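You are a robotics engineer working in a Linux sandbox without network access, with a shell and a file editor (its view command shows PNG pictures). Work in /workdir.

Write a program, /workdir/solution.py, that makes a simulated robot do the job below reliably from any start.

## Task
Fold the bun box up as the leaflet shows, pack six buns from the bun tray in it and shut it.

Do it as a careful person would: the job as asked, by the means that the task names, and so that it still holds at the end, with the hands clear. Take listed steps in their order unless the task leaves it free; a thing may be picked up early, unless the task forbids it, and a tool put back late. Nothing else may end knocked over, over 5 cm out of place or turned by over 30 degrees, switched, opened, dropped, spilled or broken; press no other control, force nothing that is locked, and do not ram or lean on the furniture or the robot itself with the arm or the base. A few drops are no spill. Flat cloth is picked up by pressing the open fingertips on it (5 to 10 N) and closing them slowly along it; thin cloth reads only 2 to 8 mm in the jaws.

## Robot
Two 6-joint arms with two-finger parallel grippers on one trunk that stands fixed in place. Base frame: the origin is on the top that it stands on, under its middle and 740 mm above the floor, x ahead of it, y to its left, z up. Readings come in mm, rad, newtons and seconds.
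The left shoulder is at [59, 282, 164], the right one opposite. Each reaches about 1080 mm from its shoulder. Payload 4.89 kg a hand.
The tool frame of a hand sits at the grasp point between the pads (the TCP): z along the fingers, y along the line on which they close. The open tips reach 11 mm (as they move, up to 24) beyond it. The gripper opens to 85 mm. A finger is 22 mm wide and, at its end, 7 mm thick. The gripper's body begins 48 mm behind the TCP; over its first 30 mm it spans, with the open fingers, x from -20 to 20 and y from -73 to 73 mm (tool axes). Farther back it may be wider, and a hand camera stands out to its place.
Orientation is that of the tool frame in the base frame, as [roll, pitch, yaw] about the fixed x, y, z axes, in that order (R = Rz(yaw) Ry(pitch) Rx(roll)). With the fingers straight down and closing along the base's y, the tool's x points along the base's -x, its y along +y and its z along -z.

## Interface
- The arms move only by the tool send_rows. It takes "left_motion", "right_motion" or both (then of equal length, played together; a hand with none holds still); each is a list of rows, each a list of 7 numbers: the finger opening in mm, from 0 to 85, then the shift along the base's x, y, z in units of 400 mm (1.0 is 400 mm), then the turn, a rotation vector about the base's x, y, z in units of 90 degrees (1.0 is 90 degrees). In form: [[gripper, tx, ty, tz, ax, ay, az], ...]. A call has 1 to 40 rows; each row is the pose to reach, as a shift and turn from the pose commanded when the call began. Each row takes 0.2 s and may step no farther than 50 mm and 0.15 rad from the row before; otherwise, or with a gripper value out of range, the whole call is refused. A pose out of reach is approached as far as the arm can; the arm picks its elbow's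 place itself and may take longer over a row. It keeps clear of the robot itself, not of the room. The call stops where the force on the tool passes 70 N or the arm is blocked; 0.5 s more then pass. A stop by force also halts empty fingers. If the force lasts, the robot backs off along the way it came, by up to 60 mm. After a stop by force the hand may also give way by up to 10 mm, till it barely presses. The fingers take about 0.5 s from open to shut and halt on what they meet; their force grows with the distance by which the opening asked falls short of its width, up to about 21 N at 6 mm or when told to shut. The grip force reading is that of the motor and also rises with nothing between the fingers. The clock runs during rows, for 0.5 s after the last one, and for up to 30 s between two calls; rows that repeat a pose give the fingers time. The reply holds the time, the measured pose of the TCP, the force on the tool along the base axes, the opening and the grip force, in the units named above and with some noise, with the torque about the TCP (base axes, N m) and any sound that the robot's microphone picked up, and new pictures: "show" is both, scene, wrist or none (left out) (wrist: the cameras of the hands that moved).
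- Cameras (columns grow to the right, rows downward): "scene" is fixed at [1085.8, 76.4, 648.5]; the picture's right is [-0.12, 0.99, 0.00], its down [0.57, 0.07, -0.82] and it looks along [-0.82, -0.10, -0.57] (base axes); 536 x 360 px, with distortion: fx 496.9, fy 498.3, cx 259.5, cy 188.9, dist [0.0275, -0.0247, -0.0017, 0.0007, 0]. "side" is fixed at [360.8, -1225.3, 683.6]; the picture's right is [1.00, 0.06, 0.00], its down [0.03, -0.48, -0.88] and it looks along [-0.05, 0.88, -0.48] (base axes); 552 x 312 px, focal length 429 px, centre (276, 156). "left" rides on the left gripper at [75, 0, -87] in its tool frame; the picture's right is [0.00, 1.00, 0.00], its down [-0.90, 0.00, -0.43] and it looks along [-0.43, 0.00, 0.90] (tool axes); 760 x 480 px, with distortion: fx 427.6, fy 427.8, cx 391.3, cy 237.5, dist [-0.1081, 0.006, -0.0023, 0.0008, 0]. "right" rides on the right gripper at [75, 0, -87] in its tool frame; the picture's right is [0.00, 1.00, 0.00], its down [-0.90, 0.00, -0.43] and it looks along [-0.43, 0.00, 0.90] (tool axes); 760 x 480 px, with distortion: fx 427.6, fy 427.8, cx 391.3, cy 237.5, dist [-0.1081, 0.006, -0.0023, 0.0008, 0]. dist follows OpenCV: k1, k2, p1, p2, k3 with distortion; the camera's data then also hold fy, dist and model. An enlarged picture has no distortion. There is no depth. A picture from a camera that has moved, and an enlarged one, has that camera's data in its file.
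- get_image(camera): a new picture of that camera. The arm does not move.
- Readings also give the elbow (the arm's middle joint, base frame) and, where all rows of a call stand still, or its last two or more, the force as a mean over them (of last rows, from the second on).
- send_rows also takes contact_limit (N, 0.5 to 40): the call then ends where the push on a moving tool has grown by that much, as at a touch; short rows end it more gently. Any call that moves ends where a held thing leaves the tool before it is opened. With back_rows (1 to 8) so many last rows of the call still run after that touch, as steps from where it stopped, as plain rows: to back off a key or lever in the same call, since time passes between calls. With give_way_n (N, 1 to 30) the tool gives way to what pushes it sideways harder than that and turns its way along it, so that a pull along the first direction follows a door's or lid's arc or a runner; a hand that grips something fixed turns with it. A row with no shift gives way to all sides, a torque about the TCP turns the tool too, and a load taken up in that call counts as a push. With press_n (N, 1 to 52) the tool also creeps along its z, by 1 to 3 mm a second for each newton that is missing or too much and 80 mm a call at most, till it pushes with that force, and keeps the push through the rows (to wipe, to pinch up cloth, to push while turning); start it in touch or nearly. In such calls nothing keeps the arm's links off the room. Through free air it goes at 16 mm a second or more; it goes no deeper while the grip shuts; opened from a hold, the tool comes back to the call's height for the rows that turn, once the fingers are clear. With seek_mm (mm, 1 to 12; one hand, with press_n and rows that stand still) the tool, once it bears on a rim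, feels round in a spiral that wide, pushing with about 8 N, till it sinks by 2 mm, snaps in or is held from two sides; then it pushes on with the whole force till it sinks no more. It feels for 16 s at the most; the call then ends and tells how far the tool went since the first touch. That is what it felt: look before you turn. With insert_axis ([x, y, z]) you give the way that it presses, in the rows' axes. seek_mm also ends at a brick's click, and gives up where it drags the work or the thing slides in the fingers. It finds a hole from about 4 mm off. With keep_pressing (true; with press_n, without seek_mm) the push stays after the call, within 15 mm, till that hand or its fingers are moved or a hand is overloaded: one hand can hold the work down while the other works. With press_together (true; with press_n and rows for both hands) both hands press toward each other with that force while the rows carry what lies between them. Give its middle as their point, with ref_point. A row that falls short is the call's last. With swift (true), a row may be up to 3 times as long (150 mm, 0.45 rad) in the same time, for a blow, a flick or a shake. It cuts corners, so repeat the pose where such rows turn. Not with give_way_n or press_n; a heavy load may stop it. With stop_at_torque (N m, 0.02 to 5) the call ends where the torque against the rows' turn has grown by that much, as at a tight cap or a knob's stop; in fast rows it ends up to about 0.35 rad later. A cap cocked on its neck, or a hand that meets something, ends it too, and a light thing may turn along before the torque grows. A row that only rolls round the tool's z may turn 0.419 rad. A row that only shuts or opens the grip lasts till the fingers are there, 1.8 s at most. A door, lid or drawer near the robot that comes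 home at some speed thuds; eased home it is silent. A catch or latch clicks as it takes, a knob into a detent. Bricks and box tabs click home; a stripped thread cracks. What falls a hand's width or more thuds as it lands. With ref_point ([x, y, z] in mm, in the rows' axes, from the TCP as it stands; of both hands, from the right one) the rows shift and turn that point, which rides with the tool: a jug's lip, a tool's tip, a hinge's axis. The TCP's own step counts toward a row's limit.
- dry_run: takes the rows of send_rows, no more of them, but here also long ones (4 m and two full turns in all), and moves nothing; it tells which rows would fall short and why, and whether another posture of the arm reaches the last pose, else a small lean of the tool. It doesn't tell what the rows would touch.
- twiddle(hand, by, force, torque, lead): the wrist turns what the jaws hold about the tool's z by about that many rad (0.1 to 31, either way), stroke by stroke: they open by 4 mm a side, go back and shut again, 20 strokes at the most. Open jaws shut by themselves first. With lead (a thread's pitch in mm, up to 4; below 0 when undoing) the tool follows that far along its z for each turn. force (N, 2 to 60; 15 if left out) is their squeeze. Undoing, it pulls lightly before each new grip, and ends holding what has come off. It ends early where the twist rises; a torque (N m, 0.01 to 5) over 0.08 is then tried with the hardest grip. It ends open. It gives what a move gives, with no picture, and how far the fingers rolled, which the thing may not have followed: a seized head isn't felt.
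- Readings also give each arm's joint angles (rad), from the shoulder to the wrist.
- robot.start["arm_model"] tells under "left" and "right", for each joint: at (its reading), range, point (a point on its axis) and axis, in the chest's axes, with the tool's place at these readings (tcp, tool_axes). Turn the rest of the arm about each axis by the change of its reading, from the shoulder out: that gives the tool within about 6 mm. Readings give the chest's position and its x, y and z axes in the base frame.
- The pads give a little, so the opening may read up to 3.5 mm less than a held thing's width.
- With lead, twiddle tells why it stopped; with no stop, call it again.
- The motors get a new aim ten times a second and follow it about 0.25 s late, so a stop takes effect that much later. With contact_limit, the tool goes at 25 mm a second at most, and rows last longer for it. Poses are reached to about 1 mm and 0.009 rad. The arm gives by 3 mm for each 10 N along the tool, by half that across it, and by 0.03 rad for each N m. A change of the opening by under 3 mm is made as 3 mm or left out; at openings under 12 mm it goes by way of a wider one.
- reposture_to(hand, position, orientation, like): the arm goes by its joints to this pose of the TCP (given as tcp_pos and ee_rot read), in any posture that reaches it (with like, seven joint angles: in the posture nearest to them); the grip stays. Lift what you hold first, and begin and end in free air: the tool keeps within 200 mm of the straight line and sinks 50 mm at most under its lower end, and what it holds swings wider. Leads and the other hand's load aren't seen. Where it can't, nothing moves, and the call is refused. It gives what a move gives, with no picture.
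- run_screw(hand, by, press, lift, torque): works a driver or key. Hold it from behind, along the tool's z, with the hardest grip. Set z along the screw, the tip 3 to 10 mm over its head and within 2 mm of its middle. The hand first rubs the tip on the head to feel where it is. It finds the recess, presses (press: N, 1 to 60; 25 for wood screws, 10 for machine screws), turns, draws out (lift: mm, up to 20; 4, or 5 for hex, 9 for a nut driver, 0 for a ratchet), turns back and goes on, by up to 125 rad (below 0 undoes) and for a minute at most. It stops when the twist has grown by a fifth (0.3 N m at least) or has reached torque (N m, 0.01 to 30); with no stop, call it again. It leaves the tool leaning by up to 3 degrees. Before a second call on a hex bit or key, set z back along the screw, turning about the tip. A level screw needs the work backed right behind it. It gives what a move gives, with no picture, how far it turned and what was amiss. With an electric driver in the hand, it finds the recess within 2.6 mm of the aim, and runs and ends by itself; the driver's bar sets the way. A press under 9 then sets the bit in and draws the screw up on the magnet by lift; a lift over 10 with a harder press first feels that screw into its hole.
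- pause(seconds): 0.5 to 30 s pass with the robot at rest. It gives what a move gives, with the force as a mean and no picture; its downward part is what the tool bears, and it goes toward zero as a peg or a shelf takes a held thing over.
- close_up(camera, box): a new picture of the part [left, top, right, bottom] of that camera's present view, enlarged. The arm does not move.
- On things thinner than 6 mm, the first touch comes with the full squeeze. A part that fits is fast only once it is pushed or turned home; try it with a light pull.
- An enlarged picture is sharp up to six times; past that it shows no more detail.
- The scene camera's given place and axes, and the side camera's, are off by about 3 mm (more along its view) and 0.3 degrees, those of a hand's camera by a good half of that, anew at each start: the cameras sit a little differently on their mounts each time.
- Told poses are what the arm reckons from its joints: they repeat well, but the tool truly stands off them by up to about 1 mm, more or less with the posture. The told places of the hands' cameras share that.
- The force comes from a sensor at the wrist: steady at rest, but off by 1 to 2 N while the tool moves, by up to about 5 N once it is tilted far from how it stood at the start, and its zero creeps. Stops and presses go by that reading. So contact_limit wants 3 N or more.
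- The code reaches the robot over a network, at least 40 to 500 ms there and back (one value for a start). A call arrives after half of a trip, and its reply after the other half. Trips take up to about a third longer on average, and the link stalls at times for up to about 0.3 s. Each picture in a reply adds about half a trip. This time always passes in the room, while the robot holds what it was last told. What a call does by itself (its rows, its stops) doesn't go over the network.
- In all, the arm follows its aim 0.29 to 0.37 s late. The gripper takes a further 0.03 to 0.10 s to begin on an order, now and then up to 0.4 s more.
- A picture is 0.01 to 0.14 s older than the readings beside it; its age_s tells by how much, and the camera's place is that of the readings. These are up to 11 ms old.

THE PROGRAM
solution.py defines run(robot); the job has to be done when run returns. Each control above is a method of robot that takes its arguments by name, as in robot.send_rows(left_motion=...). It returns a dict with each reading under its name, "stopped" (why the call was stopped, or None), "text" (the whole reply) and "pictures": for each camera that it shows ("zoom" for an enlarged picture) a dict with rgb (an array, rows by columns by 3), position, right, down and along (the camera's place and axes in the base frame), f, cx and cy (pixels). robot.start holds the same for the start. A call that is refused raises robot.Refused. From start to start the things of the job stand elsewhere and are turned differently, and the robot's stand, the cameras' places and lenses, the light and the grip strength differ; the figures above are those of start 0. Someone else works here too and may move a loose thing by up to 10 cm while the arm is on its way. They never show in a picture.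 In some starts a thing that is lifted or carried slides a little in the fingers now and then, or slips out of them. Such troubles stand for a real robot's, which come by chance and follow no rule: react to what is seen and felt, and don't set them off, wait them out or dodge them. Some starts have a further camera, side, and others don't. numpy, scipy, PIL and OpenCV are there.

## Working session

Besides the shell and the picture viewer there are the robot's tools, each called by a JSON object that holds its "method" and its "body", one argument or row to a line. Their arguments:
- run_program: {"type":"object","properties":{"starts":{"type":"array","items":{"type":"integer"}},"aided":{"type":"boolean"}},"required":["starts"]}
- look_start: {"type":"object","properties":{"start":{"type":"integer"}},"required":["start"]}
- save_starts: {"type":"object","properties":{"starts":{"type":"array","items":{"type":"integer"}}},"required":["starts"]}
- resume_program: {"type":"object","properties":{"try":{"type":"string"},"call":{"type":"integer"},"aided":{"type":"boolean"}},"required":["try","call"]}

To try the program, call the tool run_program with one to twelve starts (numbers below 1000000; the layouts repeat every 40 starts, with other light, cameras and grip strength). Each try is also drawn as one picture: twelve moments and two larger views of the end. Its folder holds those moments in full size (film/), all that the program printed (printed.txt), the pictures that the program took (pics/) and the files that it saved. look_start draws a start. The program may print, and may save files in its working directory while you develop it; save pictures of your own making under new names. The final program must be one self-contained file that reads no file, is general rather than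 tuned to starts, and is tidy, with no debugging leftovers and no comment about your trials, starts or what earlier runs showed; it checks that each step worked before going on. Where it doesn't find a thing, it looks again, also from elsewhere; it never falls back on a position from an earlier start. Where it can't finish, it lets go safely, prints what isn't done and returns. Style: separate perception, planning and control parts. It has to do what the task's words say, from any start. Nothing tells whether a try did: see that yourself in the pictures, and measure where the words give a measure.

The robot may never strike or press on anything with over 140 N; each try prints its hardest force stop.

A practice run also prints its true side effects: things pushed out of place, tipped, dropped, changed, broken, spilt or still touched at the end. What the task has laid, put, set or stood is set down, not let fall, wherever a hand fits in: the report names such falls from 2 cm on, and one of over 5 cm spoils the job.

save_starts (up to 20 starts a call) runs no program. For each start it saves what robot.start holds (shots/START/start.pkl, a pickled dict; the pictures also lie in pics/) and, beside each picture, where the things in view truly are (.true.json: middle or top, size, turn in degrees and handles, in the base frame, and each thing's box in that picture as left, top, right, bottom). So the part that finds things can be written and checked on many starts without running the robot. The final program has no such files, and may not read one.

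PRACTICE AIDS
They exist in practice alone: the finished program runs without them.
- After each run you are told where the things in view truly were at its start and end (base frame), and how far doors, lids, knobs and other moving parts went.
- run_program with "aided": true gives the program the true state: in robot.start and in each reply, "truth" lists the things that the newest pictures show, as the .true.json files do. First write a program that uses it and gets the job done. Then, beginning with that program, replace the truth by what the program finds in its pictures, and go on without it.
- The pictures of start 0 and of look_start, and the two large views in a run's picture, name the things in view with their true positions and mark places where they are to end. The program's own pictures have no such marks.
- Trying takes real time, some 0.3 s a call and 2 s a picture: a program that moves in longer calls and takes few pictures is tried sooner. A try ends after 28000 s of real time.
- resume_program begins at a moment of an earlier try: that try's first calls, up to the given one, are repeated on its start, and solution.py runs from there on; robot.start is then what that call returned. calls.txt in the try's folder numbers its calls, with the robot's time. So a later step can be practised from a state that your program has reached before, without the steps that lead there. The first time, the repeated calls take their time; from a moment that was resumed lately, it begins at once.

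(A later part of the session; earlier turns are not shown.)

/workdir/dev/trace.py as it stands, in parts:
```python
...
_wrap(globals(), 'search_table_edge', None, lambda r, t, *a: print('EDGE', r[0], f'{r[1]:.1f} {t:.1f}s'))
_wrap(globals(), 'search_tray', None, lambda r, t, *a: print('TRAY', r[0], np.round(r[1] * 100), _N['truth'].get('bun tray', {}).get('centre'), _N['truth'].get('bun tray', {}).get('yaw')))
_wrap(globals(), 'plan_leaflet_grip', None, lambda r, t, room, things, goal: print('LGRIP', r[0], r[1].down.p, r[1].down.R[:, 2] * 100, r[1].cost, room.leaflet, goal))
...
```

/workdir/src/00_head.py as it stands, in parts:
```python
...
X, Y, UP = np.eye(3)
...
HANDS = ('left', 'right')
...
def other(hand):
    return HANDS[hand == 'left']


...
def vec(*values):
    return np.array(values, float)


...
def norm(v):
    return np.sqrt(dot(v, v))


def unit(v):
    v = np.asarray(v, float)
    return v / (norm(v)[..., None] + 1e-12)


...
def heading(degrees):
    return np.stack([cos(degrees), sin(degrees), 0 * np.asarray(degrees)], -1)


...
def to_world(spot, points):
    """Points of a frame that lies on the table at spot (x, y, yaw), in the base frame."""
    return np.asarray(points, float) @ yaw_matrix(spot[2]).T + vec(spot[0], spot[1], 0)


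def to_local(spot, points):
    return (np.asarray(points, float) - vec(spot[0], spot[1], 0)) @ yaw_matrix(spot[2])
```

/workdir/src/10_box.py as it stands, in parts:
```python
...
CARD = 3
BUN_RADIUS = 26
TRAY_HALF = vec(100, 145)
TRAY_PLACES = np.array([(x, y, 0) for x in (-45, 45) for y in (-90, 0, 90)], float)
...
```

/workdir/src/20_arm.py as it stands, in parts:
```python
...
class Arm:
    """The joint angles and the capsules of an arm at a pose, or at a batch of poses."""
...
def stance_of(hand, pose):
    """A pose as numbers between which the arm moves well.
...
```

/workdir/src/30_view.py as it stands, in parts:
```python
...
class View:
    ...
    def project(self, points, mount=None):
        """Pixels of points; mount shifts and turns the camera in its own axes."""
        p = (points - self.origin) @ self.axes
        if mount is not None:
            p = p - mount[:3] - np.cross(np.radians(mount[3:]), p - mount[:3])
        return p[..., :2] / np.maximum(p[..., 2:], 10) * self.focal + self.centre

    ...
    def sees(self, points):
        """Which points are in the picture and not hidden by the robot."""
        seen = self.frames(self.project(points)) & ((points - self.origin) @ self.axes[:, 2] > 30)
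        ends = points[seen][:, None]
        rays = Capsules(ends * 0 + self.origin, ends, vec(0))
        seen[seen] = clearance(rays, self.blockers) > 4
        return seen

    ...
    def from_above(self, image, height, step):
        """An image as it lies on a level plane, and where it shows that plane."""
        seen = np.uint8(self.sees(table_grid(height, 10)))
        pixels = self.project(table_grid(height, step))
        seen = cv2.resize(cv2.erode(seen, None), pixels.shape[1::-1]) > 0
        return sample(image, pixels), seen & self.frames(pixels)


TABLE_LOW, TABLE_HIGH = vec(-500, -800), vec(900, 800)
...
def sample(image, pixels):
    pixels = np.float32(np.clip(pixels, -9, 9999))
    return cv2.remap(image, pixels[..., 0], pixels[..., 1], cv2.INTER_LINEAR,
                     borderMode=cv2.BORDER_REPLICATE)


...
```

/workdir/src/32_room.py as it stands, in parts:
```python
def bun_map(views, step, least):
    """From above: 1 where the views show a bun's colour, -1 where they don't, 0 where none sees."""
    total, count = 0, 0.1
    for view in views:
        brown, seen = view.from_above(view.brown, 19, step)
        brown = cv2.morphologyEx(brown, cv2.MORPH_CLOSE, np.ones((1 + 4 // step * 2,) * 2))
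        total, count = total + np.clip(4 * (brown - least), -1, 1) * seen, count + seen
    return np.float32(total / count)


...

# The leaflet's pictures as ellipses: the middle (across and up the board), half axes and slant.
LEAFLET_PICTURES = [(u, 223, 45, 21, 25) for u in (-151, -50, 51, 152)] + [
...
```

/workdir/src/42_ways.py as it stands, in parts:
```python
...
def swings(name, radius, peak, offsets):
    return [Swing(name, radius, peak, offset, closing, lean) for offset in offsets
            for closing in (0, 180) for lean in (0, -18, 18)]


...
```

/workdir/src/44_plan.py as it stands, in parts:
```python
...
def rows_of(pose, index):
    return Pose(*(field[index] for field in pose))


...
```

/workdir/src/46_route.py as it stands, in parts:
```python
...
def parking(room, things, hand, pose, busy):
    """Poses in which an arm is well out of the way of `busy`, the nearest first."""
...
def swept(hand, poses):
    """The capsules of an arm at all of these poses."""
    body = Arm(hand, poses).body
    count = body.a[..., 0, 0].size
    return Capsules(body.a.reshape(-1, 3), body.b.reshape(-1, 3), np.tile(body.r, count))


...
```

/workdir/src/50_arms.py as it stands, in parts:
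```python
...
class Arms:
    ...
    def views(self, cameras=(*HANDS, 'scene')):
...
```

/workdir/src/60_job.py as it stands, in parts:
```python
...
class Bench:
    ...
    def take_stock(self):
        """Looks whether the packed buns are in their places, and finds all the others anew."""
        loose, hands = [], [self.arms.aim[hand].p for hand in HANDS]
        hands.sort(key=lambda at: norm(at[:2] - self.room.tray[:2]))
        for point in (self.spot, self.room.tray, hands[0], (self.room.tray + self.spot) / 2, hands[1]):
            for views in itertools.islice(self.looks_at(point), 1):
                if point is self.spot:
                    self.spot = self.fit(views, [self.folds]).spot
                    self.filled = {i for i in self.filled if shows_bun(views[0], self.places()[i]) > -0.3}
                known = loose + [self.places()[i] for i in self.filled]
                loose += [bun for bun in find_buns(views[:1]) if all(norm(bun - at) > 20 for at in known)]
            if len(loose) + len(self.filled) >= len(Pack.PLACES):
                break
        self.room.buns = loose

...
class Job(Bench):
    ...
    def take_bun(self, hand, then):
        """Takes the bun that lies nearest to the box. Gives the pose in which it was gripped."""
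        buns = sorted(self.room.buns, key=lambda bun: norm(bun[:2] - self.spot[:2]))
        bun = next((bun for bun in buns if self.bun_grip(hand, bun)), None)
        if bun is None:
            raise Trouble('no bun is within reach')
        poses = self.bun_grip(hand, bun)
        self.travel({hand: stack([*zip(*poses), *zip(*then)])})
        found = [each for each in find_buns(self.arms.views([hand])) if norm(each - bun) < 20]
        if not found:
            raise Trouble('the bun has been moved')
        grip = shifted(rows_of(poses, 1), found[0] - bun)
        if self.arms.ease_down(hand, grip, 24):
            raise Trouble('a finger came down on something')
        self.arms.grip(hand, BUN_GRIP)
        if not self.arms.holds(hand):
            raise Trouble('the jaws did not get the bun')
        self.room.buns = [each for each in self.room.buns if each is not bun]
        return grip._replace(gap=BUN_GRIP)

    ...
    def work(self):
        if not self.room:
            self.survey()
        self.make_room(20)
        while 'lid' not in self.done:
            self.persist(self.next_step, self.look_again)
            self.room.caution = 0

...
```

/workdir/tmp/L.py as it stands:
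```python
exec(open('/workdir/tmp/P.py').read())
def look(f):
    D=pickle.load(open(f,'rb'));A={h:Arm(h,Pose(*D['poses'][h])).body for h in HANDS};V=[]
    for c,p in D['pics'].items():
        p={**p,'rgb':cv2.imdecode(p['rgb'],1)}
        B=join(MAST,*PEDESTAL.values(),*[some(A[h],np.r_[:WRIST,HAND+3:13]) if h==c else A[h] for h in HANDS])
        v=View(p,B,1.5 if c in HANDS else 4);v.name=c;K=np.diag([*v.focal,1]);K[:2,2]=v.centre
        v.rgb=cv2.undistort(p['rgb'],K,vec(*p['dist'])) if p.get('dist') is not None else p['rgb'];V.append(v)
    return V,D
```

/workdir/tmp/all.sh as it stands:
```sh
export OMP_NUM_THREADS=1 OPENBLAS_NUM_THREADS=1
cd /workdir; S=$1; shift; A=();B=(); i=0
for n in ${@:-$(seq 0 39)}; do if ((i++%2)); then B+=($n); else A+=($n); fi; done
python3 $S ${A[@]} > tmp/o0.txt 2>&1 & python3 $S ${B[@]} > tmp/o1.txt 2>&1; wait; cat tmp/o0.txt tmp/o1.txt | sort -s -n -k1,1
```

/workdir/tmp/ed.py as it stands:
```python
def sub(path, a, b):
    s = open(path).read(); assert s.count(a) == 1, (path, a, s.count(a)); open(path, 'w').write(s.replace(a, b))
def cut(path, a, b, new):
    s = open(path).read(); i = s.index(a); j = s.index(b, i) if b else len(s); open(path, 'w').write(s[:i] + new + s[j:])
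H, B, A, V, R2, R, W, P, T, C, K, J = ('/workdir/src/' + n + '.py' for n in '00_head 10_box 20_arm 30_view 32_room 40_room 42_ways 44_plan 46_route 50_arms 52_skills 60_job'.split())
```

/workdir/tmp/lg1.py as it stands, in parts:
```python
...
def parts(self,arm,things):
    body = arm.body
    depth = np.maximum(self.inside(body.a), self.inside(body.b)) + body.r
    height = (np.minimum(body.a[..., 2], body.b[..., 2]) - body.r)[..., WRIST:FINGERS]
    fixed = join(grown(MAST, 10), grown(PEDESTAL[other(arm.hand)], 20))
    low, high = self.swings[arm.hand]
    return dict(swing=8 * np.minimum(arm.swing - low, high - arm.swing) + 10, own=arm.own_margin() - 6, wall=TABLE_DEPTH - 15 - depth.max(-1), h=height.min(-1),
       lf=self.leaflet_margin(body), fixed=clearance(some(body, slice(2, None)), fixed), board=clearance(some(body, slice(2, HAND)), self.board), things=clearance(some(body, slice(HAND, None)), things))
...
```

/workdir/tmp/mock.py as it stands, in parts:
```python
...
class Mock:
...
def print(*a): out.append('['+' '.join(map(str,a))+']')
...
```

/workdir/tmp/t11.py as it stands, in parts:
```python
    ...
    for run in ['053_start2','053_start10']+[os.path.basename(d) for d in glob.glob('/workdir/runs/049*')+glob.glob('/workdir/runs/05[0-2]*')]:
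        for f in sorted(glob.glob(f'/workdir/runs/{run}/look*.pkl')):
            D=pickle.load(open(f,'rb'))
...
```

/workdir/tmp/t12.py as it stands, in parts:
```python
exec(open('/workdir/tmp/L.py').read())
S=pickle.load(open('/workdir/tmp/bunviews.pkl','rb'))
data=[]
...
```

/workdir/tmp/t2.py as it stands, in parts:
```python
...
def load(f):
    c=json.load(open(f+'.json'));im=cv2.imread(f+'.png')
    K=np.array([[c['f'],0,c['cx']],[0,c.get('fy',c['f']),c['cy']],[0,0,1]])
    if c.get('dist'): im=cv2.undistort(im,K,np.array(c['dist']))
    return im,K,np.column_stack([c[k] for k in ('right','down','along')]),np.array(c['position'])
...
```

View /workdir/tmp/t10.png

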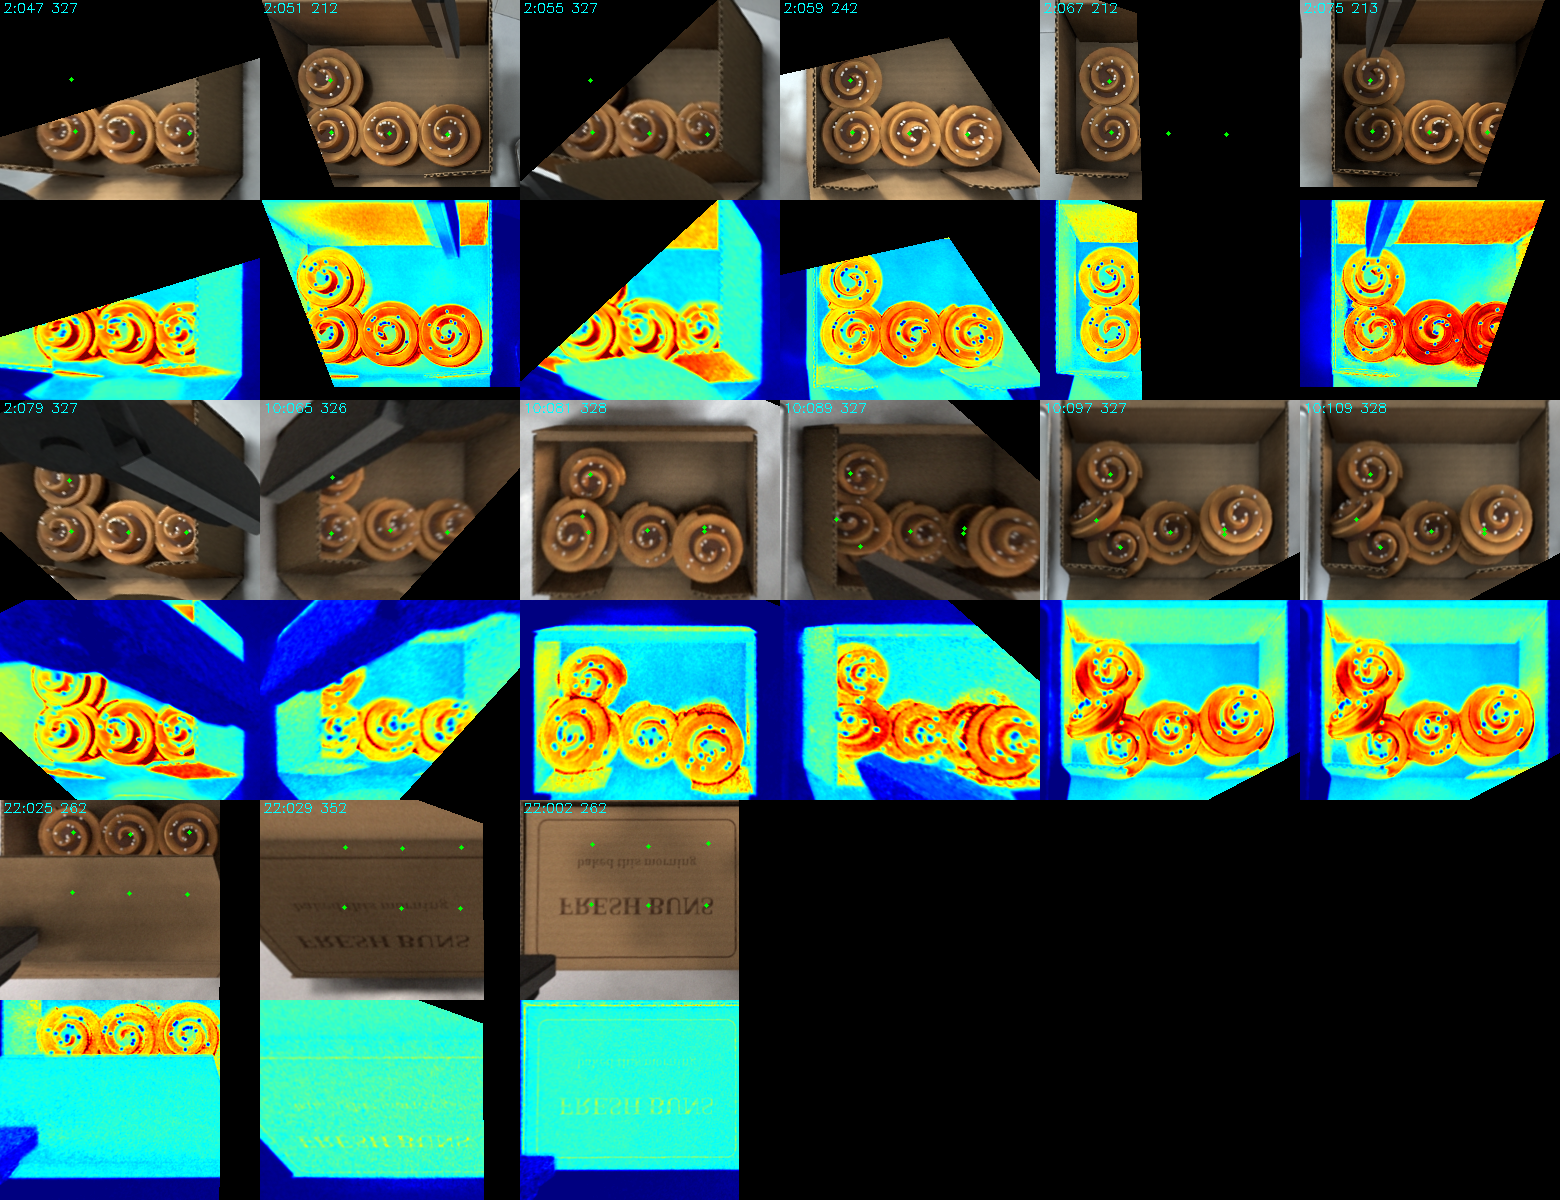

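```bash
cd /workdir/tmp && python3 - <<'E'
from ed import *
cut(R2,'def bun_map(','# The leaflet\'s pictures as ellipses','''

def in_ring(image, step, inner, outer):
    """The mean of a map between two distances from each of its points."""
    span = np.arange(-44, 45, step)
    radius = np.hypot(*np.meshgrid(span, span))
    ring = (radius >= inner) & (radius < outer)
    return cv2.filter2D(np.float32(image), -1, ring / ring.sum(), borderType=cv2.BORDER_CONSTANT)


def search_tray(views):
    """The tray's spot, from the pattern of its buns, and how clearly each bun shows."""
    step, best = 4, (-np.inf,)
    maps = [view.from_above(view.brown, BUN_LEVEL, step) for view in views]
    crust = (sum(np.clip(4 * (brown - 1.3), -1, 1) * seen for brown, seen in maps)
             / (sum(seen for _, seen in maps) + 0.1))
    scores = 0.6 * in_ring(crust, step, 0, 28) - 0.4 * in_ring(crust, step, 35, 44)
    for yaw in range(0, 180, 2):
        shifts = np.int_(np.round(to_world((0, 0, yaw), TRAY_PLACES)[:, :2] / step))
        each = np.array([np.roll(scores, -shift, (0, 1)) for shift in shifts])
        total = np.maximum(each, 0).sum(0)
        i, j = np.unravel_index(total.argmax(), total.shape)
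        best = max(best, (total[i, j], i, j, yaw, list(each[:, i, j])))
    return vec(*(TABLE_LOW + (vec(*best[1:3]) + 0.5) * step), best[3]), vec(*best[4])


def find_buns(view):
    """The buns that a close view shows, the clearest first: brown discs with specks of sugar."""
    step, buns = 2, []
    brown, seen = view.from_above(view.brown, BUN_LEVEL, step)
    plain = cv2.morphologyEx(brown, cv2.MORPH_CLOSE, np.ones((5, 5)))
    crust = np.float32(np.clip(4 * (plain - 1.55), -1, 1) * seen)
    specks = np.clip(plain - brown - 0.2, 0, 0.5) * seen * (plain > 1.3)
    sugar = np.clip((in_ring(specks, step, 0, 20) - in_ring(specks, step, 22, 30)) / 0.08, -1, 1)
    while True:
        disc = 0.8 * in_ring(crust, step, 18, 31) - 0.2 * in_ring(crust, step, 35, 42)
        scores = disc + 0.25 * cv2.GaussianBlur(sugar, (0, 0), 2)
        if scores.max() < 0.7:
            return buns
        i, j = np.unravel_index(scores.argmax(), scores.shape)
        buns.append(vec(*(TABLE_LOW + (vec(i, j) + 0.5) * step), 0))
        cv2.circle(crust, (int(j), int(i)), BUN_RADIUS // step, -1, -1)


def shows_bun(view, place):
    """From -1 to 1: how much a close view shows a bun at a place."""
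    points = place + BUN_LEVEL * UP + np.vstack([r * heading(np.arange(0, 360, 15)) for r in (15, 22)])
    return np.mean(np.sign(sample(view.brown, view.project(points)[None]) - 1.55) * view.sees(points))


''')
sub(B,'BUN_RADIUS = 26\n','BUN_RADIUS, BUN_LEVEL = 26, 19  # of its body, and the height at which it shows widest\n')
sub(J,'find_buns(views[:1])','find_buns(views[0])')
sub(J,'find_buns(self.arms.views([hand]))','find_buns(*self.arms.views([hand]))')
E
cd .. && sed -i 's/F=find_buns(\[v\])/F=find_buns(v)/' tmp/t9.py && cat > tmp/t9.py <<'E'
exec(open('/workdir/tmp/L.py').read())
S=pickle.load(open('/workdir/tmp/bunviews.pkl','rb'));E={'t':[],'b':[]};miss={'t':[],'b':[]};false=[]
for f in S[int(sys.argv[1])::4]:
    V,D=look(f);buns=np.unique([t['centre'] for t in D['truth'] if t['name']=='bun'],axis=0);v=V[0]
    if buns[:,2].max()>25 or D['folds'].get('lid',0)>20: continue
    F=find_buns(v)
    for b in buns:
        if v.sees(b+np.vstack([0*UP,30*heading(np.arange(0,360,30))])).all():
            k='b' if abs(to_local(D['spot'],b)[:2]).max()<100 else 't'
            e=min([norm(x[:2]-b[:2]) for x in F],default=99)
            (miss[k].append(f[17:-4].replace('start','').replace('/look',':')) if e>12 else E[k].append(e))
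    false+=[(f[17:-4],x[:2].tolist(),round(norm(buns[:,:2]-x[:2]).min())) for x in F if norm(buns[:,:2]-x[:2]).min()>14]
print({k:(len(e),np.percentile(e,(50,90,100))) for k,e in E.items()},miss,false)
for d in sorted(glob.glob('/workdir/runs/053*'))[int(sys.argv[1])::2]:
    fs=sorted(glob.glob(d+'/look*.pkl'));V=sum((look(f)[0] for f in fs[:4]),[]);T=[t for f in fs[:4] for t in look(f)[1]['truth'] if t['name']=='bun tray'][0]
    s,e=search_tray(V);print(d[-8:],s,T['centre'],T['yaw'],e*100)
E
bash tmp/all.sh tmp/t9.py 0 1
```

```text
{'t': (31, array([2.8, 5.8, 6.3])), 'b': (15, array([ 3. ,  5.9, 11.7]))} {'t': [], 'b': ['_2:047', '_10:053', '_10:057', '_10:065']} []
_start12 [334. 134. 108.] [332.0, 134.0, 6.0] -73.0 [84.9 80.4 74.4 74.1 82.3 78.6]
_start18 [346. 250.  18.] [351.0, 251.0, 6.0] -162.0 [78.9 78.  81.8 78.4 77.6 85.6]
{'t': (24, array([2.8, 5.6, 6.3])), 'b': (18, array([2.5, 7.3, 7.8]))} {'t': [], 'b': ['_10:066']} [('_start22/look001', [483.0, 57.0], 48)]
_start10 [326.  82.  58.] [323.0, 81.0, 6.0] -122.0 [81.5 77.6 82.6 81.1 82.4 83.4]
_start13 [402.  70. 110.] [403.0, 72.0, 6.0] 111.0 [88.5 88.  87.5 88.7 88.6 88.2]
Traceback (most recent call last):
  File "/workdir/tmp/t9.py", line 15, in <module>
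    fs=sorted(glob.glob(d+'/look*.pkl'));V=sum((look(f)[0] for f in fs[:4]),[]);T=[t for f in fs[:4] for t in look(f)[1]['truth'] if t['name']=='bun tray'][0]
                                                                                  ~~~~~~~~~~~~~~~~~~~~~~~~~~~~~~~~~~~~~~~~~~~~~~~~~~~~~~~~~~~~~~~~~~~~~~~~~^^^
IndexError: list index out of range
3_start0 [434. 114.  18.] [431.0, 116.0, 6.0] 18.0 [81.9 79.8 84.  82.4 82.7 84.1]
3_start5 [338.  94. 164.] [334.0, 94.0, 6.0] -15.0 [83.4 84.2 80.9 85.2 78.3 80.5]
```

```bash
cd /workdir && cat > tmp/t15.py <<'E'
exec(open('/workdir/tmp/L.py').read())
S=pickle.load(open('/workdir/tmp/bunviews.pkl','rb'))
for f in S:
    D=pickle.load(open(f,'rb'))
    if len(D['pics'])>1: continue
    V,D=look(f);buns=np.unique([t['centre'] for t in D['truth'] if t['name']=='bun'],axis=0);v=V[0]
    p=D['poses'][v.name][0];b=buns[norm(buns[:,:2]-p[:2]).argmin()]
    if abs(to_local(D['spot'],b)[:2]).max()<100: continue
    out=[]
    u=unit((b-v.origin)*(1,1,0));w=np.cross(UP,u)
    for BUN_LEVEL in (13,19,25):
        F=find_buns(v);x=min(F,key=lambda x:norm(x[:2]-b[:2]),default=b+99);out.append(vec((x-b)@u,(x-b)@w))
    print(f[17:-4],b,round(norm((b-v.origin)[:2])),*out)
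E
python3 tmp/t15.py
```

```text
_start2/look031 [381. 167.  18.] 79 [4.4 1. ] [2.4 1.5] [0. 0.]
_start2/look033 [301. 208.  18.] 76 [2.1 2.2] [0.7 0.7] [-2.1  0.7]
_start2/look035 [423. 247.  18.] 78 [2.5 1.4] [0. 0.] [-1.9  0.5]
_start2/look037 [343. 288.  18.] 73 [3. 4.] [1. 2.] [-1.  2.]
_start2/look039 [221. 249.  18.] 72 [3.4 2. ] [1.7 1. ] [-1.   1.7]
_start10/look046 [299.  43.  18.] 76 [ 4.4 -3.6] [ 2.2 -1.8] [ 0.2 -2. ]
_start10/look048 [376.  -4.  18.] 81 [ 2.6 -1.8] [ 2.6 -1.8] [-1.8 -2.6]
_start10/look050 [222.  90.  18.] 79 [ 3.8 -3.4] [ 2.1 -2.4] [-0.7 -3.1]
_start10/look054 [289.  92.  18.] 73 [ 3.4 -2.3] [ 0.6 -2.2] [-2.2 -2. ]
_start10/look058 [287.  94.  18.] 74 [ 2.6 -3.2] [-0.1 -2.2] [-1.9 -3.1]
_start10/look060 [346. 119.  18.] 76 [ 3.1 -4.4] [ 1.5 -3.3] [-1.3 -3.9]
_start10/look062 [423.  72.  18.] 71 [ 5.6 -2.4] [ 1.7 -1.5] [-0.7 -2.9]
_start10/look068 [423.  73.  18.] 72 [4.4 0.7] [2.5 1.3] [0. 0.]
_start10/look070 [270. 166.  18.] 80 [3.6 2.2] [1.2 0.7] [-0.7  1.2]
_start22/look011 [364. 439.  18.] 73 [ 2.8 -3. ] [ 0.1 -2.2] [-1.6 -3.2]
_start22/look013 [444. 480.  18.] 76 [4.5 2.5] [2.6 1.9] [0.7 1.3]
_start22/look015 [323. 519.  18.] 78 [3.8 1.3] [1.9 0.7] [-0.7  1.9]
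_start22/look017 [402. 560.  18.] 77 [3.1 0.3] [1.2 0.8] [-1.2 -0.8]
_start22/look019 [281. 599.  18.] 77 [1.9 0.6] [1.9 0.6] [0. 0.]
_start22/look021 [361. 640.  18.] 78 [4.1 0.3] [ 2.2 -0.3] [-0.3  0.9]
```

```bash
cd /workdir && sed -i 's/BUN_RADIUS, BUN_LEVEL = 26, 19/BUN_RADIUS, BUN_LEVEL = 26, 23/' src/10_box.py && timeout 3000 bash tmp/all.sh tmp/mock.py > tmp/mock.out; cut -c1-420 tmp/mock.out
```

```text
Still running in the background as job /tmp/bash_jobs.1000/831371bb1b60 (pid 10129).
```

```bash
cd /workdir; cut -c1-400 tmp/mock.out
```

```text
0 L105 rwR >l(138,-183,3) lwR rbeL >l(213,-133,18) rfeR >l(263,-133,23) lbeR >l(263,-158,78) lfeL frR >l(263,-158,93) flR >l(338,-183,88) rwiL >l(338,-183,43) lwiR >l(363,-158,78) baR >l(313,-158,68) buL buL buL buL buL buL >l(288,-158,48) liR L105 | 278 calls 888s sim, 57s cpu []
  File "/workdir/tmp/mock.py", line 53, in <module>
    try: job.work();job.tidy_up()
         ~~~~~~~~^^
  File "/workdir/src/60_job.py", line 379, in work
    self.persist(self.next_step, self.look_again)
    ~~~~~~~~~~~~^^^^^^^^^^^^^^^^^^^^^^^^^^^^^^^^^
  File "/workdir/src/60_job.py", line 360, in persist
    recover()
    ~~~~~~~^^
  File "/workdir/src/60_job.py", line 347, in look_again
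    self.folds = self.find_box(*shapes, anywhere=True)[1].folds
                 ^^^^^^^^^^^^^^^^^^^^^^^^^^^^^^^^^^^^^^^^^^^^^^
AttributeError: 'NoneType' object has no attribute 'folds'
 | 242 calls 805s sim, 84s cpu []
  File "/workdir/tmp/mock.py", line 53, in <module>
    try: job.work();job.tidy_up()
         ~~~~~~~~^^
  File "/workdir/src/60_job.py", line 379, in work
    self.persist(self.next_step, self.look_again)
    ~~~~~~~~~~~~^^^^^^^^^^^^^^^^^^^^^^^^^^^^^^^^^
  File "/workdir/src/60_job.py", line 360, in persist
    recover()
    ~~~~~~~^^
  File "/workdir/src/60_job.py", line 347, in look_again
    self.folds = self.find_box(*shapes, anywhere=True)[1].folds
                 ^^^^^^^^^^^^^^^^^^^^^^^^^^^^^^^^^^^^^^^^^^^^^^
AttributeError: 'NoneType' object has no attribute 'folds'
 | 234 calls 745s sim, 71s cpu []
  File "/workdir/tmp/mock.py", line 53, in <module>
    try: job.work();job.tidy_up()
         ~~~~~~~~^^
  File "/workdir/src/60_job.py", line 379, in work
    self.persist(self.next_step, self.look_again)
    ~~~~~~~~~~~~^^^^^^^^^^^^^^^^^^^^^^^^^^^^^^^^^
  File "/workdir/src/60_job.py", line 360, in persist
    recover()
    ~~~~~~~^^
  File "/workdir/src/60_job.py", line 347, in look_again
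    self.folds = self.find_box(*shapes, anywhere=True)[1].folds
                 ^^^^^^^^^^^^^^^^^^^^^^^^^^^^^^^^^^^^^^^^^^^^^^
AttributeError: 'NoneType' object has no attribute 'folds'
 | 227 calls 778s sim, 76s cpu []
1 L130 >l(60,-235,32) rwL >l(9,-284,17) lwR >rt(-216,-309,112) rbeR >r(-91,-259,152) lfeL >r(-16,-184,-153) rfeR >l(159,-184,-118) lbeL >l(184,-184,-113) frR >l(84,-159,-113) lwiL >r(34,-209,-88) flL >r(-66,-259,-58) rwiR >r(159,-209,-98) baL buL buL buL buL buL [Trying again: no room for the bun.] FAIL no room for the bun | 244 calls 791s sim, 57s cpu ['leave/lift:l:-3,38']
2 lwR rwL lfeL rfeL rbeL >l(448,-159,97) lbeR frL rwiL lwiR flR >l(448,-159,77) baR buL buL buL buL buR buR >l(398,-159,77) liL | 209 calls 716s sim, 32s cpu []
3 L80 rwL >l(31,-134,29) lwR rfeL >l(6,-184,24) lbeR >l(81,-184,14) rbeL >l(-94,-184,-21) lfeR >l(-94,-184,-46) frR flL >r(-19,-209,-46) rwiR >r(6,-209,-66) lwiL >r(106,-184,-86) baL buL buL buL buL buL buL liR L80 | 272 calls 890s sim, 84s cpu []
4 L80 rwL lwR rfeL >l(163,-144,41) rbeL >l(163,-169,91) lfeL >l(63,-194,16) lbeR >l(188,-94,41) frR >l(213,-219,41) rwiL lwiR >l(213,-269,66) flR >l(338,-169,76) baR >l(313,-144,71) buL buL buL buL buL buL >l(263,-144,61) liR L80 | 269 calls 861s sim, 53s cpu []
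5 L80 rwL >l(43,-153,21) lwR >l(18,-178,26) lbeR rfeL >l(93,-178,21) rbeL >l(-107,-178,-24) lfeR >l(-107,-178,-49) frR flL >r(-57,-228,-79) lwiL >r(-57,-228,-59) rwiR >r(143,-203,-94) baL buL buL buL buL buL buL liR L80 | 276 calls 931s sim, 75s cpu []
6 lwR rwL lfeL rfeL rbeL >l(385,-70,101) lbeR frL flR rwiL lwiR baR buL buL buL buL buR buR >l(360,-70,96) liL | 197 calls 654s sim, 25s cpu []
7 L130 [Trying again: no way for the arms.] L130 FAIL no way for the arms | 2 calls 2s sim, 2s cpu []
8 lwR rwL lfeR rfeL rbeL >l(426,-179,115) lbeR frL rwiL lwiR >l(426,-129,100) flL >l(426,-104,85) baR buL buL buL buL buL buR liL | 210 calls 701s sim, 31s cpu []
9 L105 [Trying again: no hand can take the leaflet.] L105 FAIL no hand can take the leaflet | 2 calls 2s sim, 2s cpu []
10 rwL >r(68,-151,23) lwR rfeL >l(43,-201,13) lbeR rbeL >l(-107,-201,-32) lfeR >r(-107,-201,-42) frR flL >r(-32,-226,-72) lwiL rwiR >r(168,-176,-102) baR buL buL buL buL buL >l(168,-101,-117) buR liR | 249 calls 869s sim, 67s cpu ['hover_over/travel:l:-4,11', 'shut/back_up:r:74,-4']
11 L80 rwL >l(60,-150,20) lwR >l(10,-200,20) lbeR rfeL >l(60,-175,5) rbeL >r(-90,-175,-25) lfeR >r(-90,-175,-45) frR flL >r(-65,-225,-85) lwiL >r(-40,-225,-65) rwiR >r(185,-200,-110) baR buL buL buL buL buL buL liR L80 | 266 calls 867s sim, 43s cpu []
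12 L80 rwL >l(59,-151,23) lwR >l(134,-101,38) rfeR >l(159,-176,43) rbeL >l(184,-176,88) lfeL >l(359,-151,128) lbeR frR rwiR >l(309,-126,98) flR >l(384,-101,113) lwiR >l(384,-126,88) baR >l(334,-126,88) buL buL buL buL buL buR >l(259,-126,83) liL L80 | 281 calls 911s sim, 51s cpu []
13 >l(164,-204,61) rwL >l(164,-154,31) lwR rbeL rfeL >l(189,-179,86) lfeL >l(39,-229,-4) lbeR >l(239,-179,41) frR rwiL >l(239,-254,21) lwiR flR >rt(-86,-329,76) baR >rt(-236,-279,96) buR buR buR buR buR buR [Trying again: no room for the lid.] Traceback (most recent call last):
14 L80 rwL >l(178,-135,33) lwR rfeL rbeL >l(128,-185,93) lfeL >l(78,-210,8) lbeR >l(228,-185,43) frR rwiL >l(253,-235,28) lwiR >l(253,-285,23) flL >l(3,-210,78) baR >r(-222,-235,103) buR buR buR buR buR buR >r(-322,-235,-127) liR L80 | 271 calls 918s sim, 55s cpu ['lower/lower:r:82,-5', 'leave/lift:r:34,-5']
15 >l(192,-269,72) rwL >r(67,-169,17) lwR rbeL >l(42,-194,17) lbeR rfeL >l(-83,-169,-28) lfeR frR >r(-83,-219,-48) flL rwiL >r(-58,-244,-78) lwiL >r(117,-194,-88) baL buL buL buL buL buL buL liR | 247 calls 827s sim, 50s cpu []
16 L105 rwL >l(-32,-186,13) lwR lbeR >l(43,-186,28) rfeL >l(-132,-211,-22) lfeR >l(143,-211,53) rbeL >l(218,-211,88) frR flR >l(118,-186,78) lwiR >l(118,-161,113) rwiR >l(-7,-186,93) baR >l(-132,-161,58) buR buR buR buR buR buR >r(-282,-211,-67) liR L105 | 284 calls 941s sim, 77s cpu []
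17 rwL >l(279,-100,93) lwR lfeL rfeL rbeL >l(329,-50,103) lbeR frL rwiL lwiR >l(329,-25,113) flR baR buL buL buL buR buR buR [Trying again: no way for the arms.] buR FAIL no way for the arms | 178 calls 582s sim, 26s cpu ['fold/swing:l:55,-7']
18 lwR rwL lfeL rfeL >l(282,-147,113) rbeL >l(332,-122,123) lbeL frL rwiR lwiR >l(332,-122,98) flR >l(407,-122,83) baR buL buL buL buL buL buR liL | 216 calls 724s sim, 40s cpu []
19 L80 rwL >l(60,-158,22) lwR >l(135,-133,42) rfeR rbeL >l(135,-158,92) lfeL >l(385,-158,127) lbeR frR rwiR >l(360,-158,92) flR >l(410,-108,107) lwiR >l(385,-133,87) baR >l(310,-158,72) buL buL buL buL buL buL >l(260,-158,57) liR L80 | 271 calls 878s sim, 46s cpu []
20 >l(-40,-313,41) lwR [Trying again: no room for the right wall.] FAIL no room for the right wall | 25 calls 89s sim, 13s cpu []
21 rwL lwR rfeL rbeL >l(292,-105,34) lbeR >l(317,-105,69) lfeR frR rwiL lwiR >l(342,-155,84) flR >l(367,-130,84) baR >l(342,-105,74) buL buL buL buL buL buL >l(317,-105,54) liR | 224 calls 719s sim, 31s cpu []
22 lwR rwL lfeL lbeR >l(361,159,111) rfeL >l(386,109,116) rbeR frR lwiR flR rwiL baR buL buL buL buL buL buL liL | 196 calls 653s sim, 26s cpu []
23 L80 >l(198,-155,15) rwL lwR rbeL rfeL >l(228,-155,15) lbeR >l(203,20,25) lfeR frR >l(228,-155,30) rwiL >l(278,-205,35) lwiR >l(278,-230,10) flL >l(278,-230,-5) baL >l(253,-205,-5) buL buL buL buL buL buL >l(253,-155,-15) liR L80 | 270 calls 885s sim, 56s cpu []
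24 L130 rwL lwR rbeL lbeR rfeL >l(-90,-190,-43) lfeR frR flL >r(10,-215,-68) lwiL rwiR >l(85,-190,-78) baL >l(135,-190,-78) buL buL buL buL buL >l(210,-115,-88) buR liL L130 | 252 calls 862s sim, 55s cpu []
25 [Trying again: no room for the left wall.] FAIL no room for the left wall | 4 calls 6s sim, 8s cpu ['<lambda>/grip:l:260,-219', 'let_go/lift:l:260,-219']
26 >l(110,-184,54) rwL >l(60,-234,9) lwR rbeL lbeR >l(110,-184,14) rfeL >l(-90,-184,-41) lfeR frR flL >r(-15,-209,-71) lwiL rwiR >r(160,-209,-96) baL buL buL buL buL buL buL liR | 239 calls 809s sim, 73s cpu []
27 rwL >l(234,-84,29) lwR rfeL rbeL >l(284,-59,49) lbeR lfeR frR rwiL >l(334,-109,54) lwiR >l(334,-109,49) flR >l(384,-59,94) baR >l(309,-59,89) buR buR buR buR buR buR >l(284,-59,64) liR | 232 calls 751s sim, 39s cpu []
28 L80 rwL lwR rbeL >l(166,-128,27) rfeR >l(166,-178,92) lfeL >l(66,-203,12) lbeR >l(191,-128,47) frR >l(241,-178,42) rwiL >l(241,-253,27) lwiR >l(241,-278,67) flR >l(16,-203,77) baR >r(-234,-253,97) buR buR buR buR buR buR [Trying again: no room for the lid.] Traceback (most recent call last):
29 lwR rwL lfeL rfeL >l(297,-151,119) rbeL >l(347,-101,129) lbeR frL lwiR rwiR >l(372,-76,104) flR baR buL buL buL buR buR buR liL | 214 calls 710s sim, 36s cpu []
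30 rwL >l(231,-34,48) lwR rfeL >l(231,-84,53) rbeL >l(256,-59,53) lbeL >l(306,-59,68) lfeR frL lwiR >l(381,-134,68) rwiL flL >l(381,-134,83) baR >l(356,-109,78) buR buR buR buR buR buR >l(331,-84,63) liR | 240 calls 756s sim, 48s cpu ['hover_over/travel:l:-4,40']
31 L80 rwL >l(53,-165,19) lwR >l(3,-190,24) lbeR rfeL >l(78,-190,14) rbeL >l(-97,-165,-21) lfeR >r(-97,-190,-46) frR flL >r(-22,-215,-46) rwiR >r(-22,-240,-71) lwiL >r(128,-190,-91) baL buL buL buL buL buL buL liR L80 | 267 calls 886s sim, 49s cpu []
32 rwL >r(33,-158,22) lwR >r(133,-108,37) rfeR rbeL >r(58,-183,22) lbeR >r(258,-183,102) lfeR frL flR rwiR >r(-17,-183,-88) lwiL >r(83,-183,-78) baL >r(208,-183,-78) buL buL buL buL buL buL >r(183,-158,-98) liR | 249 calls 842s sim, 50s cpu []
33 rwL lwR rfeR rbeL >r(56,-188,21) lbeR >l(-94,-188,-24) lfeR >l(-94,-188,-49) frR flL >r(-19,-213,-49) rwiR >r(-19,-213,-69) lwiL >r(131,-188,-94) baL buL buL buL buL buL buL liR | 254 calls 918s sim, 92s cpu []
34 L80 rwL >l(51,-154,25) lwR >l(1,-179,25) lbeR rfeL >l(76,-204,15) rbeL >l(-99,-179,-25) lfeR >l(-99,-179,-45) frR flL >r(-24,-229,-45) rwiR >r(-24,-229,-75) lwiL >r(201,-204,-115) baR buL buL buL buL buL buL [Trying again: no room for the lid.] Traceback (most recent call last):
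35 rwL lwR lfeL rfeL >l(281,-143,109) rbeL >l(356,-68,109) lbeR frL flR rwiL lwiR >l(356,-68,99) baR buL buL buL buL buL buR >l(306,-93,89) liL | 214 calls 705s sim, 36s cpu []
36 rwL lwR rfeL lfeR rbeL >l(312,-34,97) lbeR frL lwiR rwiL >l(337,-59,107) flR baR buL buL buR buR buR buR >l(287,-59,97) liL | 211 calls 709s sim, 31s cpu []
37 >r(88,214,-93) rwR >r(38,139,-33) lwL rbeR >l(138,139,-33) rfeR >r(13,189,-23) lfeL >r(-62,189,37) lbeL >l(163,139,62) frR flL lwiL >l(263,39,12) rwiL >l(138,64,-48) baL buL buL buL buL buL buL >l(163,64,-43) liR | 271 calls 923s sim, 54s cpu []
38 L130 rwL >l(232,-137,108) lwR lfeL rfeL rbeR >l(307,-62,68) lbeL >l(282,-62,68) frL lwiR >l(357,-137,73) rwiL flR >l(357,-137,83) baR >l(332,-112,83) buL buL buL buL buL buL >l(307,-87,93) liL L130 | 261 calls 868s sim, 56s cpu []
39 rwL >r(182,-133,35) lwR rfeR rbeL >r(307,-108,75) lfeR >r(282,-158,170) lbeR >l(257,-183,165) frL >r(282,-108,100) flR >l(332,-133,110) rwiR >l(357,-108,120) lwiR >l(357,-108,90) baR >l(282,-108,85) buR buR buR buR buR buR >l(257,-108,60) liR | 257 calls 803s sim, 57s cpu []
```

```bash
cd /workdir && cat tmp/lay2.py; cat tmp/lg1.py | head -30; python3 - <<'E'
import pickle,numpy as np
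np.set_printoptions(precision=0,suppress=True)
W=pickle.load(open('tmp/worlds.pkl','rb'))
for n in (1,7,9,13,17,20,25,28,34,37): print(n,{k:np.array(v) for k,v in W[n].items()})
E
```

```text
from P import *
W=pickle.load(open('/workdir/tmp/worlds.pkl','rb'))
def draw(w,spot=None,folds={},S=0.22,label='',arms=()):
    im=np.full((int(1150*S),int(1300*S),3),255,np.uint8)
    px=lambda P:np.int32(np.stack([(650-np.asarray(P)[...,1])*S,(750-np.asarray(P)[...,0])*S],-1))
    cv2.fillPoly(im,[px(to_world(w['edge'],[(-2000,0,0),(2000,0,0),(2000,890,0),(-2000,890,0)]))],(225,225,225))
    for s in box_solids(w['box'] if spot is None else spot,folds): cv2.polylines(im,[cv2.convexHull(px(s))],True,(30,90,160),1)
    cv2.polylines(im,[px(to_world(w['tray'],[(x*100,y*145,0) for x,y in((1,1),(1,-1),(-1,-1),(-1,1))]))],True,(0,140,0),1)
    cv2.polylines(im,[px(to_world(w['leaflet'],on_leaflet([(-215,0),(215,0),(215,310),(-215,310)])))],True,(200,0,200),1)
    for c,r in((SHOULDER['left'],75),(SHOULDER['right'],75),(vec(0,0,0),45)): cv2.circle(im,tuple(px(c)),int(r*S),(0,0,0),-1)
    for c in SHOULDER.values(): cv2.circle(im,tuple(px(c)),int(255*S),(150,150,255),1)
    cv2.putText(im,label,(3,14),0,.5,(0,0,255),1);cv2.rectangle(im,(0,0),im.shape[1::-1],(0,0,0))
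    return im
if __name__=='__main__':
    ims=[draw(W[i],label=str(i),S=.17) for i in range(40)]
    cv2.imwrite('/workdir/tmp/a.png',np.vstack([np.hstack(ims[i:i+8]) for i in range(0,40,8)]))
import sys,glob,pickle
for f in sorted(glob.glob('/workdir/src/*.py')): exec(compile(open(f).read(),f,'exec'),globals())
np.set_printoptions(precision=0,suppress=True,linewidth=200)
W=pickle.load(open('/workdir/tmp/worlds.pkl','rb'))
def parts(self,arm,things):
    body = arm.body
    depth = np.maximum(self.inside(body.a), self.inside(body.b)) + body.r
    height = (np.minimum(body.a[..., 2], body.b[..., 2]) - body.r)[..., WRIST:FINGERS]
    fixed = join(grown(MAST, 10), grown(PEDESTAL[other(arm.hand)], 20))
    low, high = self.swings[arm.hand]
    return dict(swing=8 * np.minimum(arm.swing - low, high - arm.swing) + 10, own=arm.own_margin() - 6, wall=TABLE_DEPTH - 15 - depth.max(-1), h=height.min(-1),
       lf=self.leaflet_margin(body), fixed=clearance(some(body, slice(2, None)), fixed), board=clearance(some(body, slice(2, HAND)), self.board), things=clearance(some(body, slice(HAND, None)), things))
for n in map(int,sys.argv[1:]):
    w=W[n];room=Room(w['edge'],w['leaflet'],w['tray'],list(to_world(w['tray'],TRAY_PLACES)))
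    goal,gain=leaflet_aside(room);there=room.having(leaflet=goal);things=room.things(room.board)
    print(n,'leaflet',w['leaflet'],'goal',goal,gain,room.swings,'edge',w['edge'])
    opts=[]
    for hand, side, height, slant, flip in itertools.product(HANDS, (-1, 1), (120,170, 220, 265), (15,30, 42, 54,66), (1, -1)):
        grip = LeafletGrip(side, height, slant, flip)
        ps=[parts(each,Arm(hand, placed(each.leaflet, grip.poses)),things) for each in (room,there)]
        m={k:min(p[k].min() for p in ps) for k in ps[0]}
        opts.append((min(m.values()),hand,side,height,slant,flip,{k:round(float(v)) for k,v in m.items() if v<15}))
    for hand in HANDS:
      for side in (-1,1):
        for o in sorted([o for o in opts if o[1]==hand and o[2]==side],key=lambda o:-o[0])[:2]: print('   ',o[1:])
1 {'box': array([  35., -210.,   32.]), 'tray': array([230.,  94., 150.]), 'leaflet': array([-106.,  118.,   49.]), 'edge': array([ 276., -271.,   46.]), 'start': array({'left': (array([759., 245., 302.]), array([[-1., -0.,  0.],
       [-0.,  1., -0.],
       [ 0., -0., -1.]]), 85.2), 'right': (array([ 519., -212.,  324.]), array([[-1., -0., -0.],
       [-0.,  1.,  0.],
       [-0.,  0., -1.]]), 85.2)}, dtype=object)}
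7 {'box': array([225., -55.,  27.]), 'tray': array([486., 170., 172.]), 'leaflet': array([-130.,  110.,   34.]), 'edge': array([ 316., -310.,   46.]), 'start': array({'left': (array([498., 450., 339.]), array([[-1.,  0., -0.],
       [ 0.,  1.,  0.],
       [ 0.,  0., -1.]]), 85.3), 'right': (array([558., -58., 299.]), array([[-1.,  0.,  0.],
       [ 0.,  1.,  0.],
       [ 0.,  0., -1.]]), 85.3)}, dtype=object)}
9 {'box': array([  84., -156.,   51.]), 'tray': array([390.,  98., 156.]), 'leaflet': array([-178.,  171.,   43.]), 'edge': array([ 299., -305.,   44.]), 'start': array({'left': (array([473., 302., 329.]), array([[-1., -0., -0.],
       [-0.,  1.,  0.],
       [-0.,  0., -1.]]), 85.2), 'right': (array([ 542., -145.,  337.]), array([[-1.,  0.,  0.],
       [ 0.,  1.,  0.],
       [ 0.,  0., -1.]]), 85.2)}, dtype=object)}
13 {'box': array([  89., -204.,   61.]), 'tray': array([406.,  70., 110.]), 'leaflet': array([-196.,   -8.,   42.]), 'edge': array([ 306., -306.,   45.]), 'start': array({'left': (array([526., 197., 251.]), array([[-1., -0.,  0.],
       [-0.,  1., -0.],
       [-0., -0., -1.]]), 85.1), 'right': (array([ 515., -222.,  295.]), array([[-1.,  0.,  0.],
       [ 0.,  1.,  0.],
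       [ 0.,  0., -1.]]), 85.1)}, dtype=object)}
17 {'box': array([ 204., -125.,   73.]), 'tray': array([130., 206.,  70.]), 'leaflet': array([-134.,  -60.,   82.]), 'edge': array([431.,  -0.,  90.]), 'start': array({'left': (array([424., 462., 241.]), array([[-1.,  0.,  0.],
       [ 0.,  1.,  0.],
       [-0.,  0., -1.]]), 85.2), 'right': (array([474.,  29., 251.]), array([[-1., -0.,  0.],
       [-0.,  1., -0.],
       [-0., -0., -1.]]), 85.2)}, dtype=object)}
20 {'box': array([ 110., -238.,   41.]), 'tray': array([286.,  54., 170.]), 'leaflet': array([-258.,  -44.,   37.]), 'edge': array([ 312., -306.,   46.]), 'start': array({'left': (array([550., 109., 281.]), array([[-1., -0.,  0.],
       [-0.,  1., -0.],
       [ 0., -0., -1.]]), 85.3), 'right': (array([ 593., -375.,  245.]), array([[-1.,  0., -0.],
       [ 0.,  1., -0.],
       [ 0., -0., -1.]]), 85.3)}, dtype=object)}
25 {'box': array([ 183., -227.,  -63.]), 'tray': array([ 378., -494.,   80.]), 'leaflet': array([511., -60., -52.]), 'edge': array([-241., -241.,  -45.]), 'start': array({'left': (array([561.,  -5., 238.]), array([[-1., -0., -0.],
       [-0.,  1.,  0.],
       [ 0.,  0., -1.]]), 85.3), 'right': (array([ 415., -450.,  251.]), array([[-1., -0., -0.],
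       [-0.,  1.,  0.],
       [ 0.,  0., -1.]]), 85.3)}, dtype=object)}
28 {'box': array([  91., -153.,   22.]), 'tray': array([354., 126.,   6.]), 'leaflet': array([-169.,   64.,   42.]), 'edge': array([ 306., -306.,   45.]), 'start': array({'left': (array([575., 336., 276.]), array([[-1.,  0.,  0.],
       [ 0.,  1.,  0.],
       [ 0.,  0., -1.]]), 85.3), 'right': (array([ 535., -169.,  302.]), array([[-1.,  0.,  0.],
       [ 0.,  1.,  0.],
       [ 0.,  0., -1.]]), 85.3)}, dtype=object)}
34 {'box': array([ 126., -254.,   45.]), 'tray': array([350.,  46., 128.]), 'leaflet': array([-176.,  160.,   54.]), 'edge': array([ 273., -273.,   45.]), 'start': array({'left': (array([639., 103., 247.]), array([[-1., -0., -0.],
       [-0.,  1.,  0.],
       [ 0.,  0., -1.]]), 85.2), 'right': (array([ 503., -425.,  318.]), array([[-1.,  0.,  0.],
       [ 0.,  1.,  0.],
       [-0.,  0., -1.]]), 85.2)}, dtype=object)}
37 {'box': array([ 13., 164., -93.]), 'tray': array([ 190., -186.,  100.]), 'leaflet': array([438.,  72., -90.]), 'edge': array([-134.,   -0.,  -90.]), 'start': array({'left': (array([472., -50., 247.]), array([[-1.,  0., -0.],
       [ 0.,  1., -0.],
       [ 0., -0., -1.]]), 85.2), 'right': (array([ 406., -575.,  234.]), array([[-1.,  0.,  0.],
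       [ 0.,  1., -0.],
       [-0., -0., -1.]]), 85.2)}, dtype=object)}
```

```bash
cd /workdir && cat > tmp/d1.py <<'E'
import sys
n=int(sys.argv[1]);sys.argv=sys.argv[:1]
exec(open('/workdir/tmp/mock.py').read().split("if __name__")[0])
exec(open('/workdir/tmp/lg1.py').read().split("W=pickle.load(open('/workdir/tmp/worlds.pkl','rb'))")[1].split('for n in')[0])
_t=plan_travel
def plan_travel(room,things,now,goals,random):
    try: return _t(room,things,now,goals,random)
    except NoRoom:
        pickle.dump((room.edge,room.leaflet,room.tray,room.buns,tuple(things),{h:tuple(p) for h,p in now.items()},{h:tuple(p) for h,p in goals.items()}),open(f'/workdir/tmp/travel{n}.pkl','wb'))
        for h in HANDS: builtins.print(h,'now',stance_of(h,now[h]),now[h].p,room.swings[h])
        for h,g in goals.items():
            g0=rows_of(g,0);builtins.print(h,'goal',stance_of(h,g0),g0.p,g0.R[:,2]*100,{k:np.round(v) for k,v in parts(room,Arm(h,g0),things).items()})
            builtins.print('parking',[p.p for p in parking(room,things,other(h),now[other(h)],swept(h,g))][:5])
        raise SystemExit
w=W[n];R=Mock(n);out=[];job=Job(R);job.work()
E
python3 tmp/d1.py 7 & python3 tmp/d1.py 17 > tmp/o1.txt; wait; cat tmp/o1.txt
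```

```text
left now [  4. 439. 339.  -0.   0. -22.] [498. 450. 339.] (np.float64(-1.5844726950915227), np.float64(102.42913358211095))
right now [ 36. 616. 299.   0.   0. -24.] [558. -58. 299.] (np.float64(-153.46756014247237), np.float64(144.91733378725593))
right goal [108. 701. 350.  -0.   0. 128.] [-157.  247.  350.] [-38. -20. -91.] {'swing': np.float64(454.0), 'own': np.float64(26.0), 'wall': np.float64(86.0), 'h': np.float64(368.0), 'lf': np.float64(422.0), 'fixed': np.float32(96.0), 'board': np.float32(235.0), 'things': np.float32(46.0)}
parking []
left goal [  4. 439. 339.  -0.   0. -22.] [498. 450. 339.] [  -0.    0. -100.] {'swing': np.float64(196.0), 'own': np.float64(79.0), 'wall': np.float64(109.0), 'h': np.float64(366.0), 'lf': np.float64(52.0), 'fixed': np.float32(213.0), 'board': np.float32(235.0), 'things': np.float32(320.0)}
parking [array([414., -66., 330.]), array([ 493., -170.,  330.]), array([ 493., -170.,  220.]), array([414., -66., 220.]), array([ 389., -230.,  220.])]
left now [ 90. 380. 220.  -0.   0. 115.] [ 60. 800. 220.] (np.float64(-144.91733378725593), np.float64(153.46756014247237))
right now [ 60. 530. 130.   0.  -0.  23.] [328.  37. 130.] (np.float64(-153.46756014247237), np.float64(144.91733378725593))
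right goal [ 90. 699. 125.   0.   0.  26.] [ 61. 279. 125.] [  -0.   -0. -100.] {'swing': np.float64(538.0), 'own': np.float64(60.0), 'wall': np.float64(291.0), 'h': np.float64(150.0), 'lf': np.float64(130.0), 'fixed': np.float32(24.0), 'board': np.float32(217.0), 'things': np.float32(75.0)}
parking []
```

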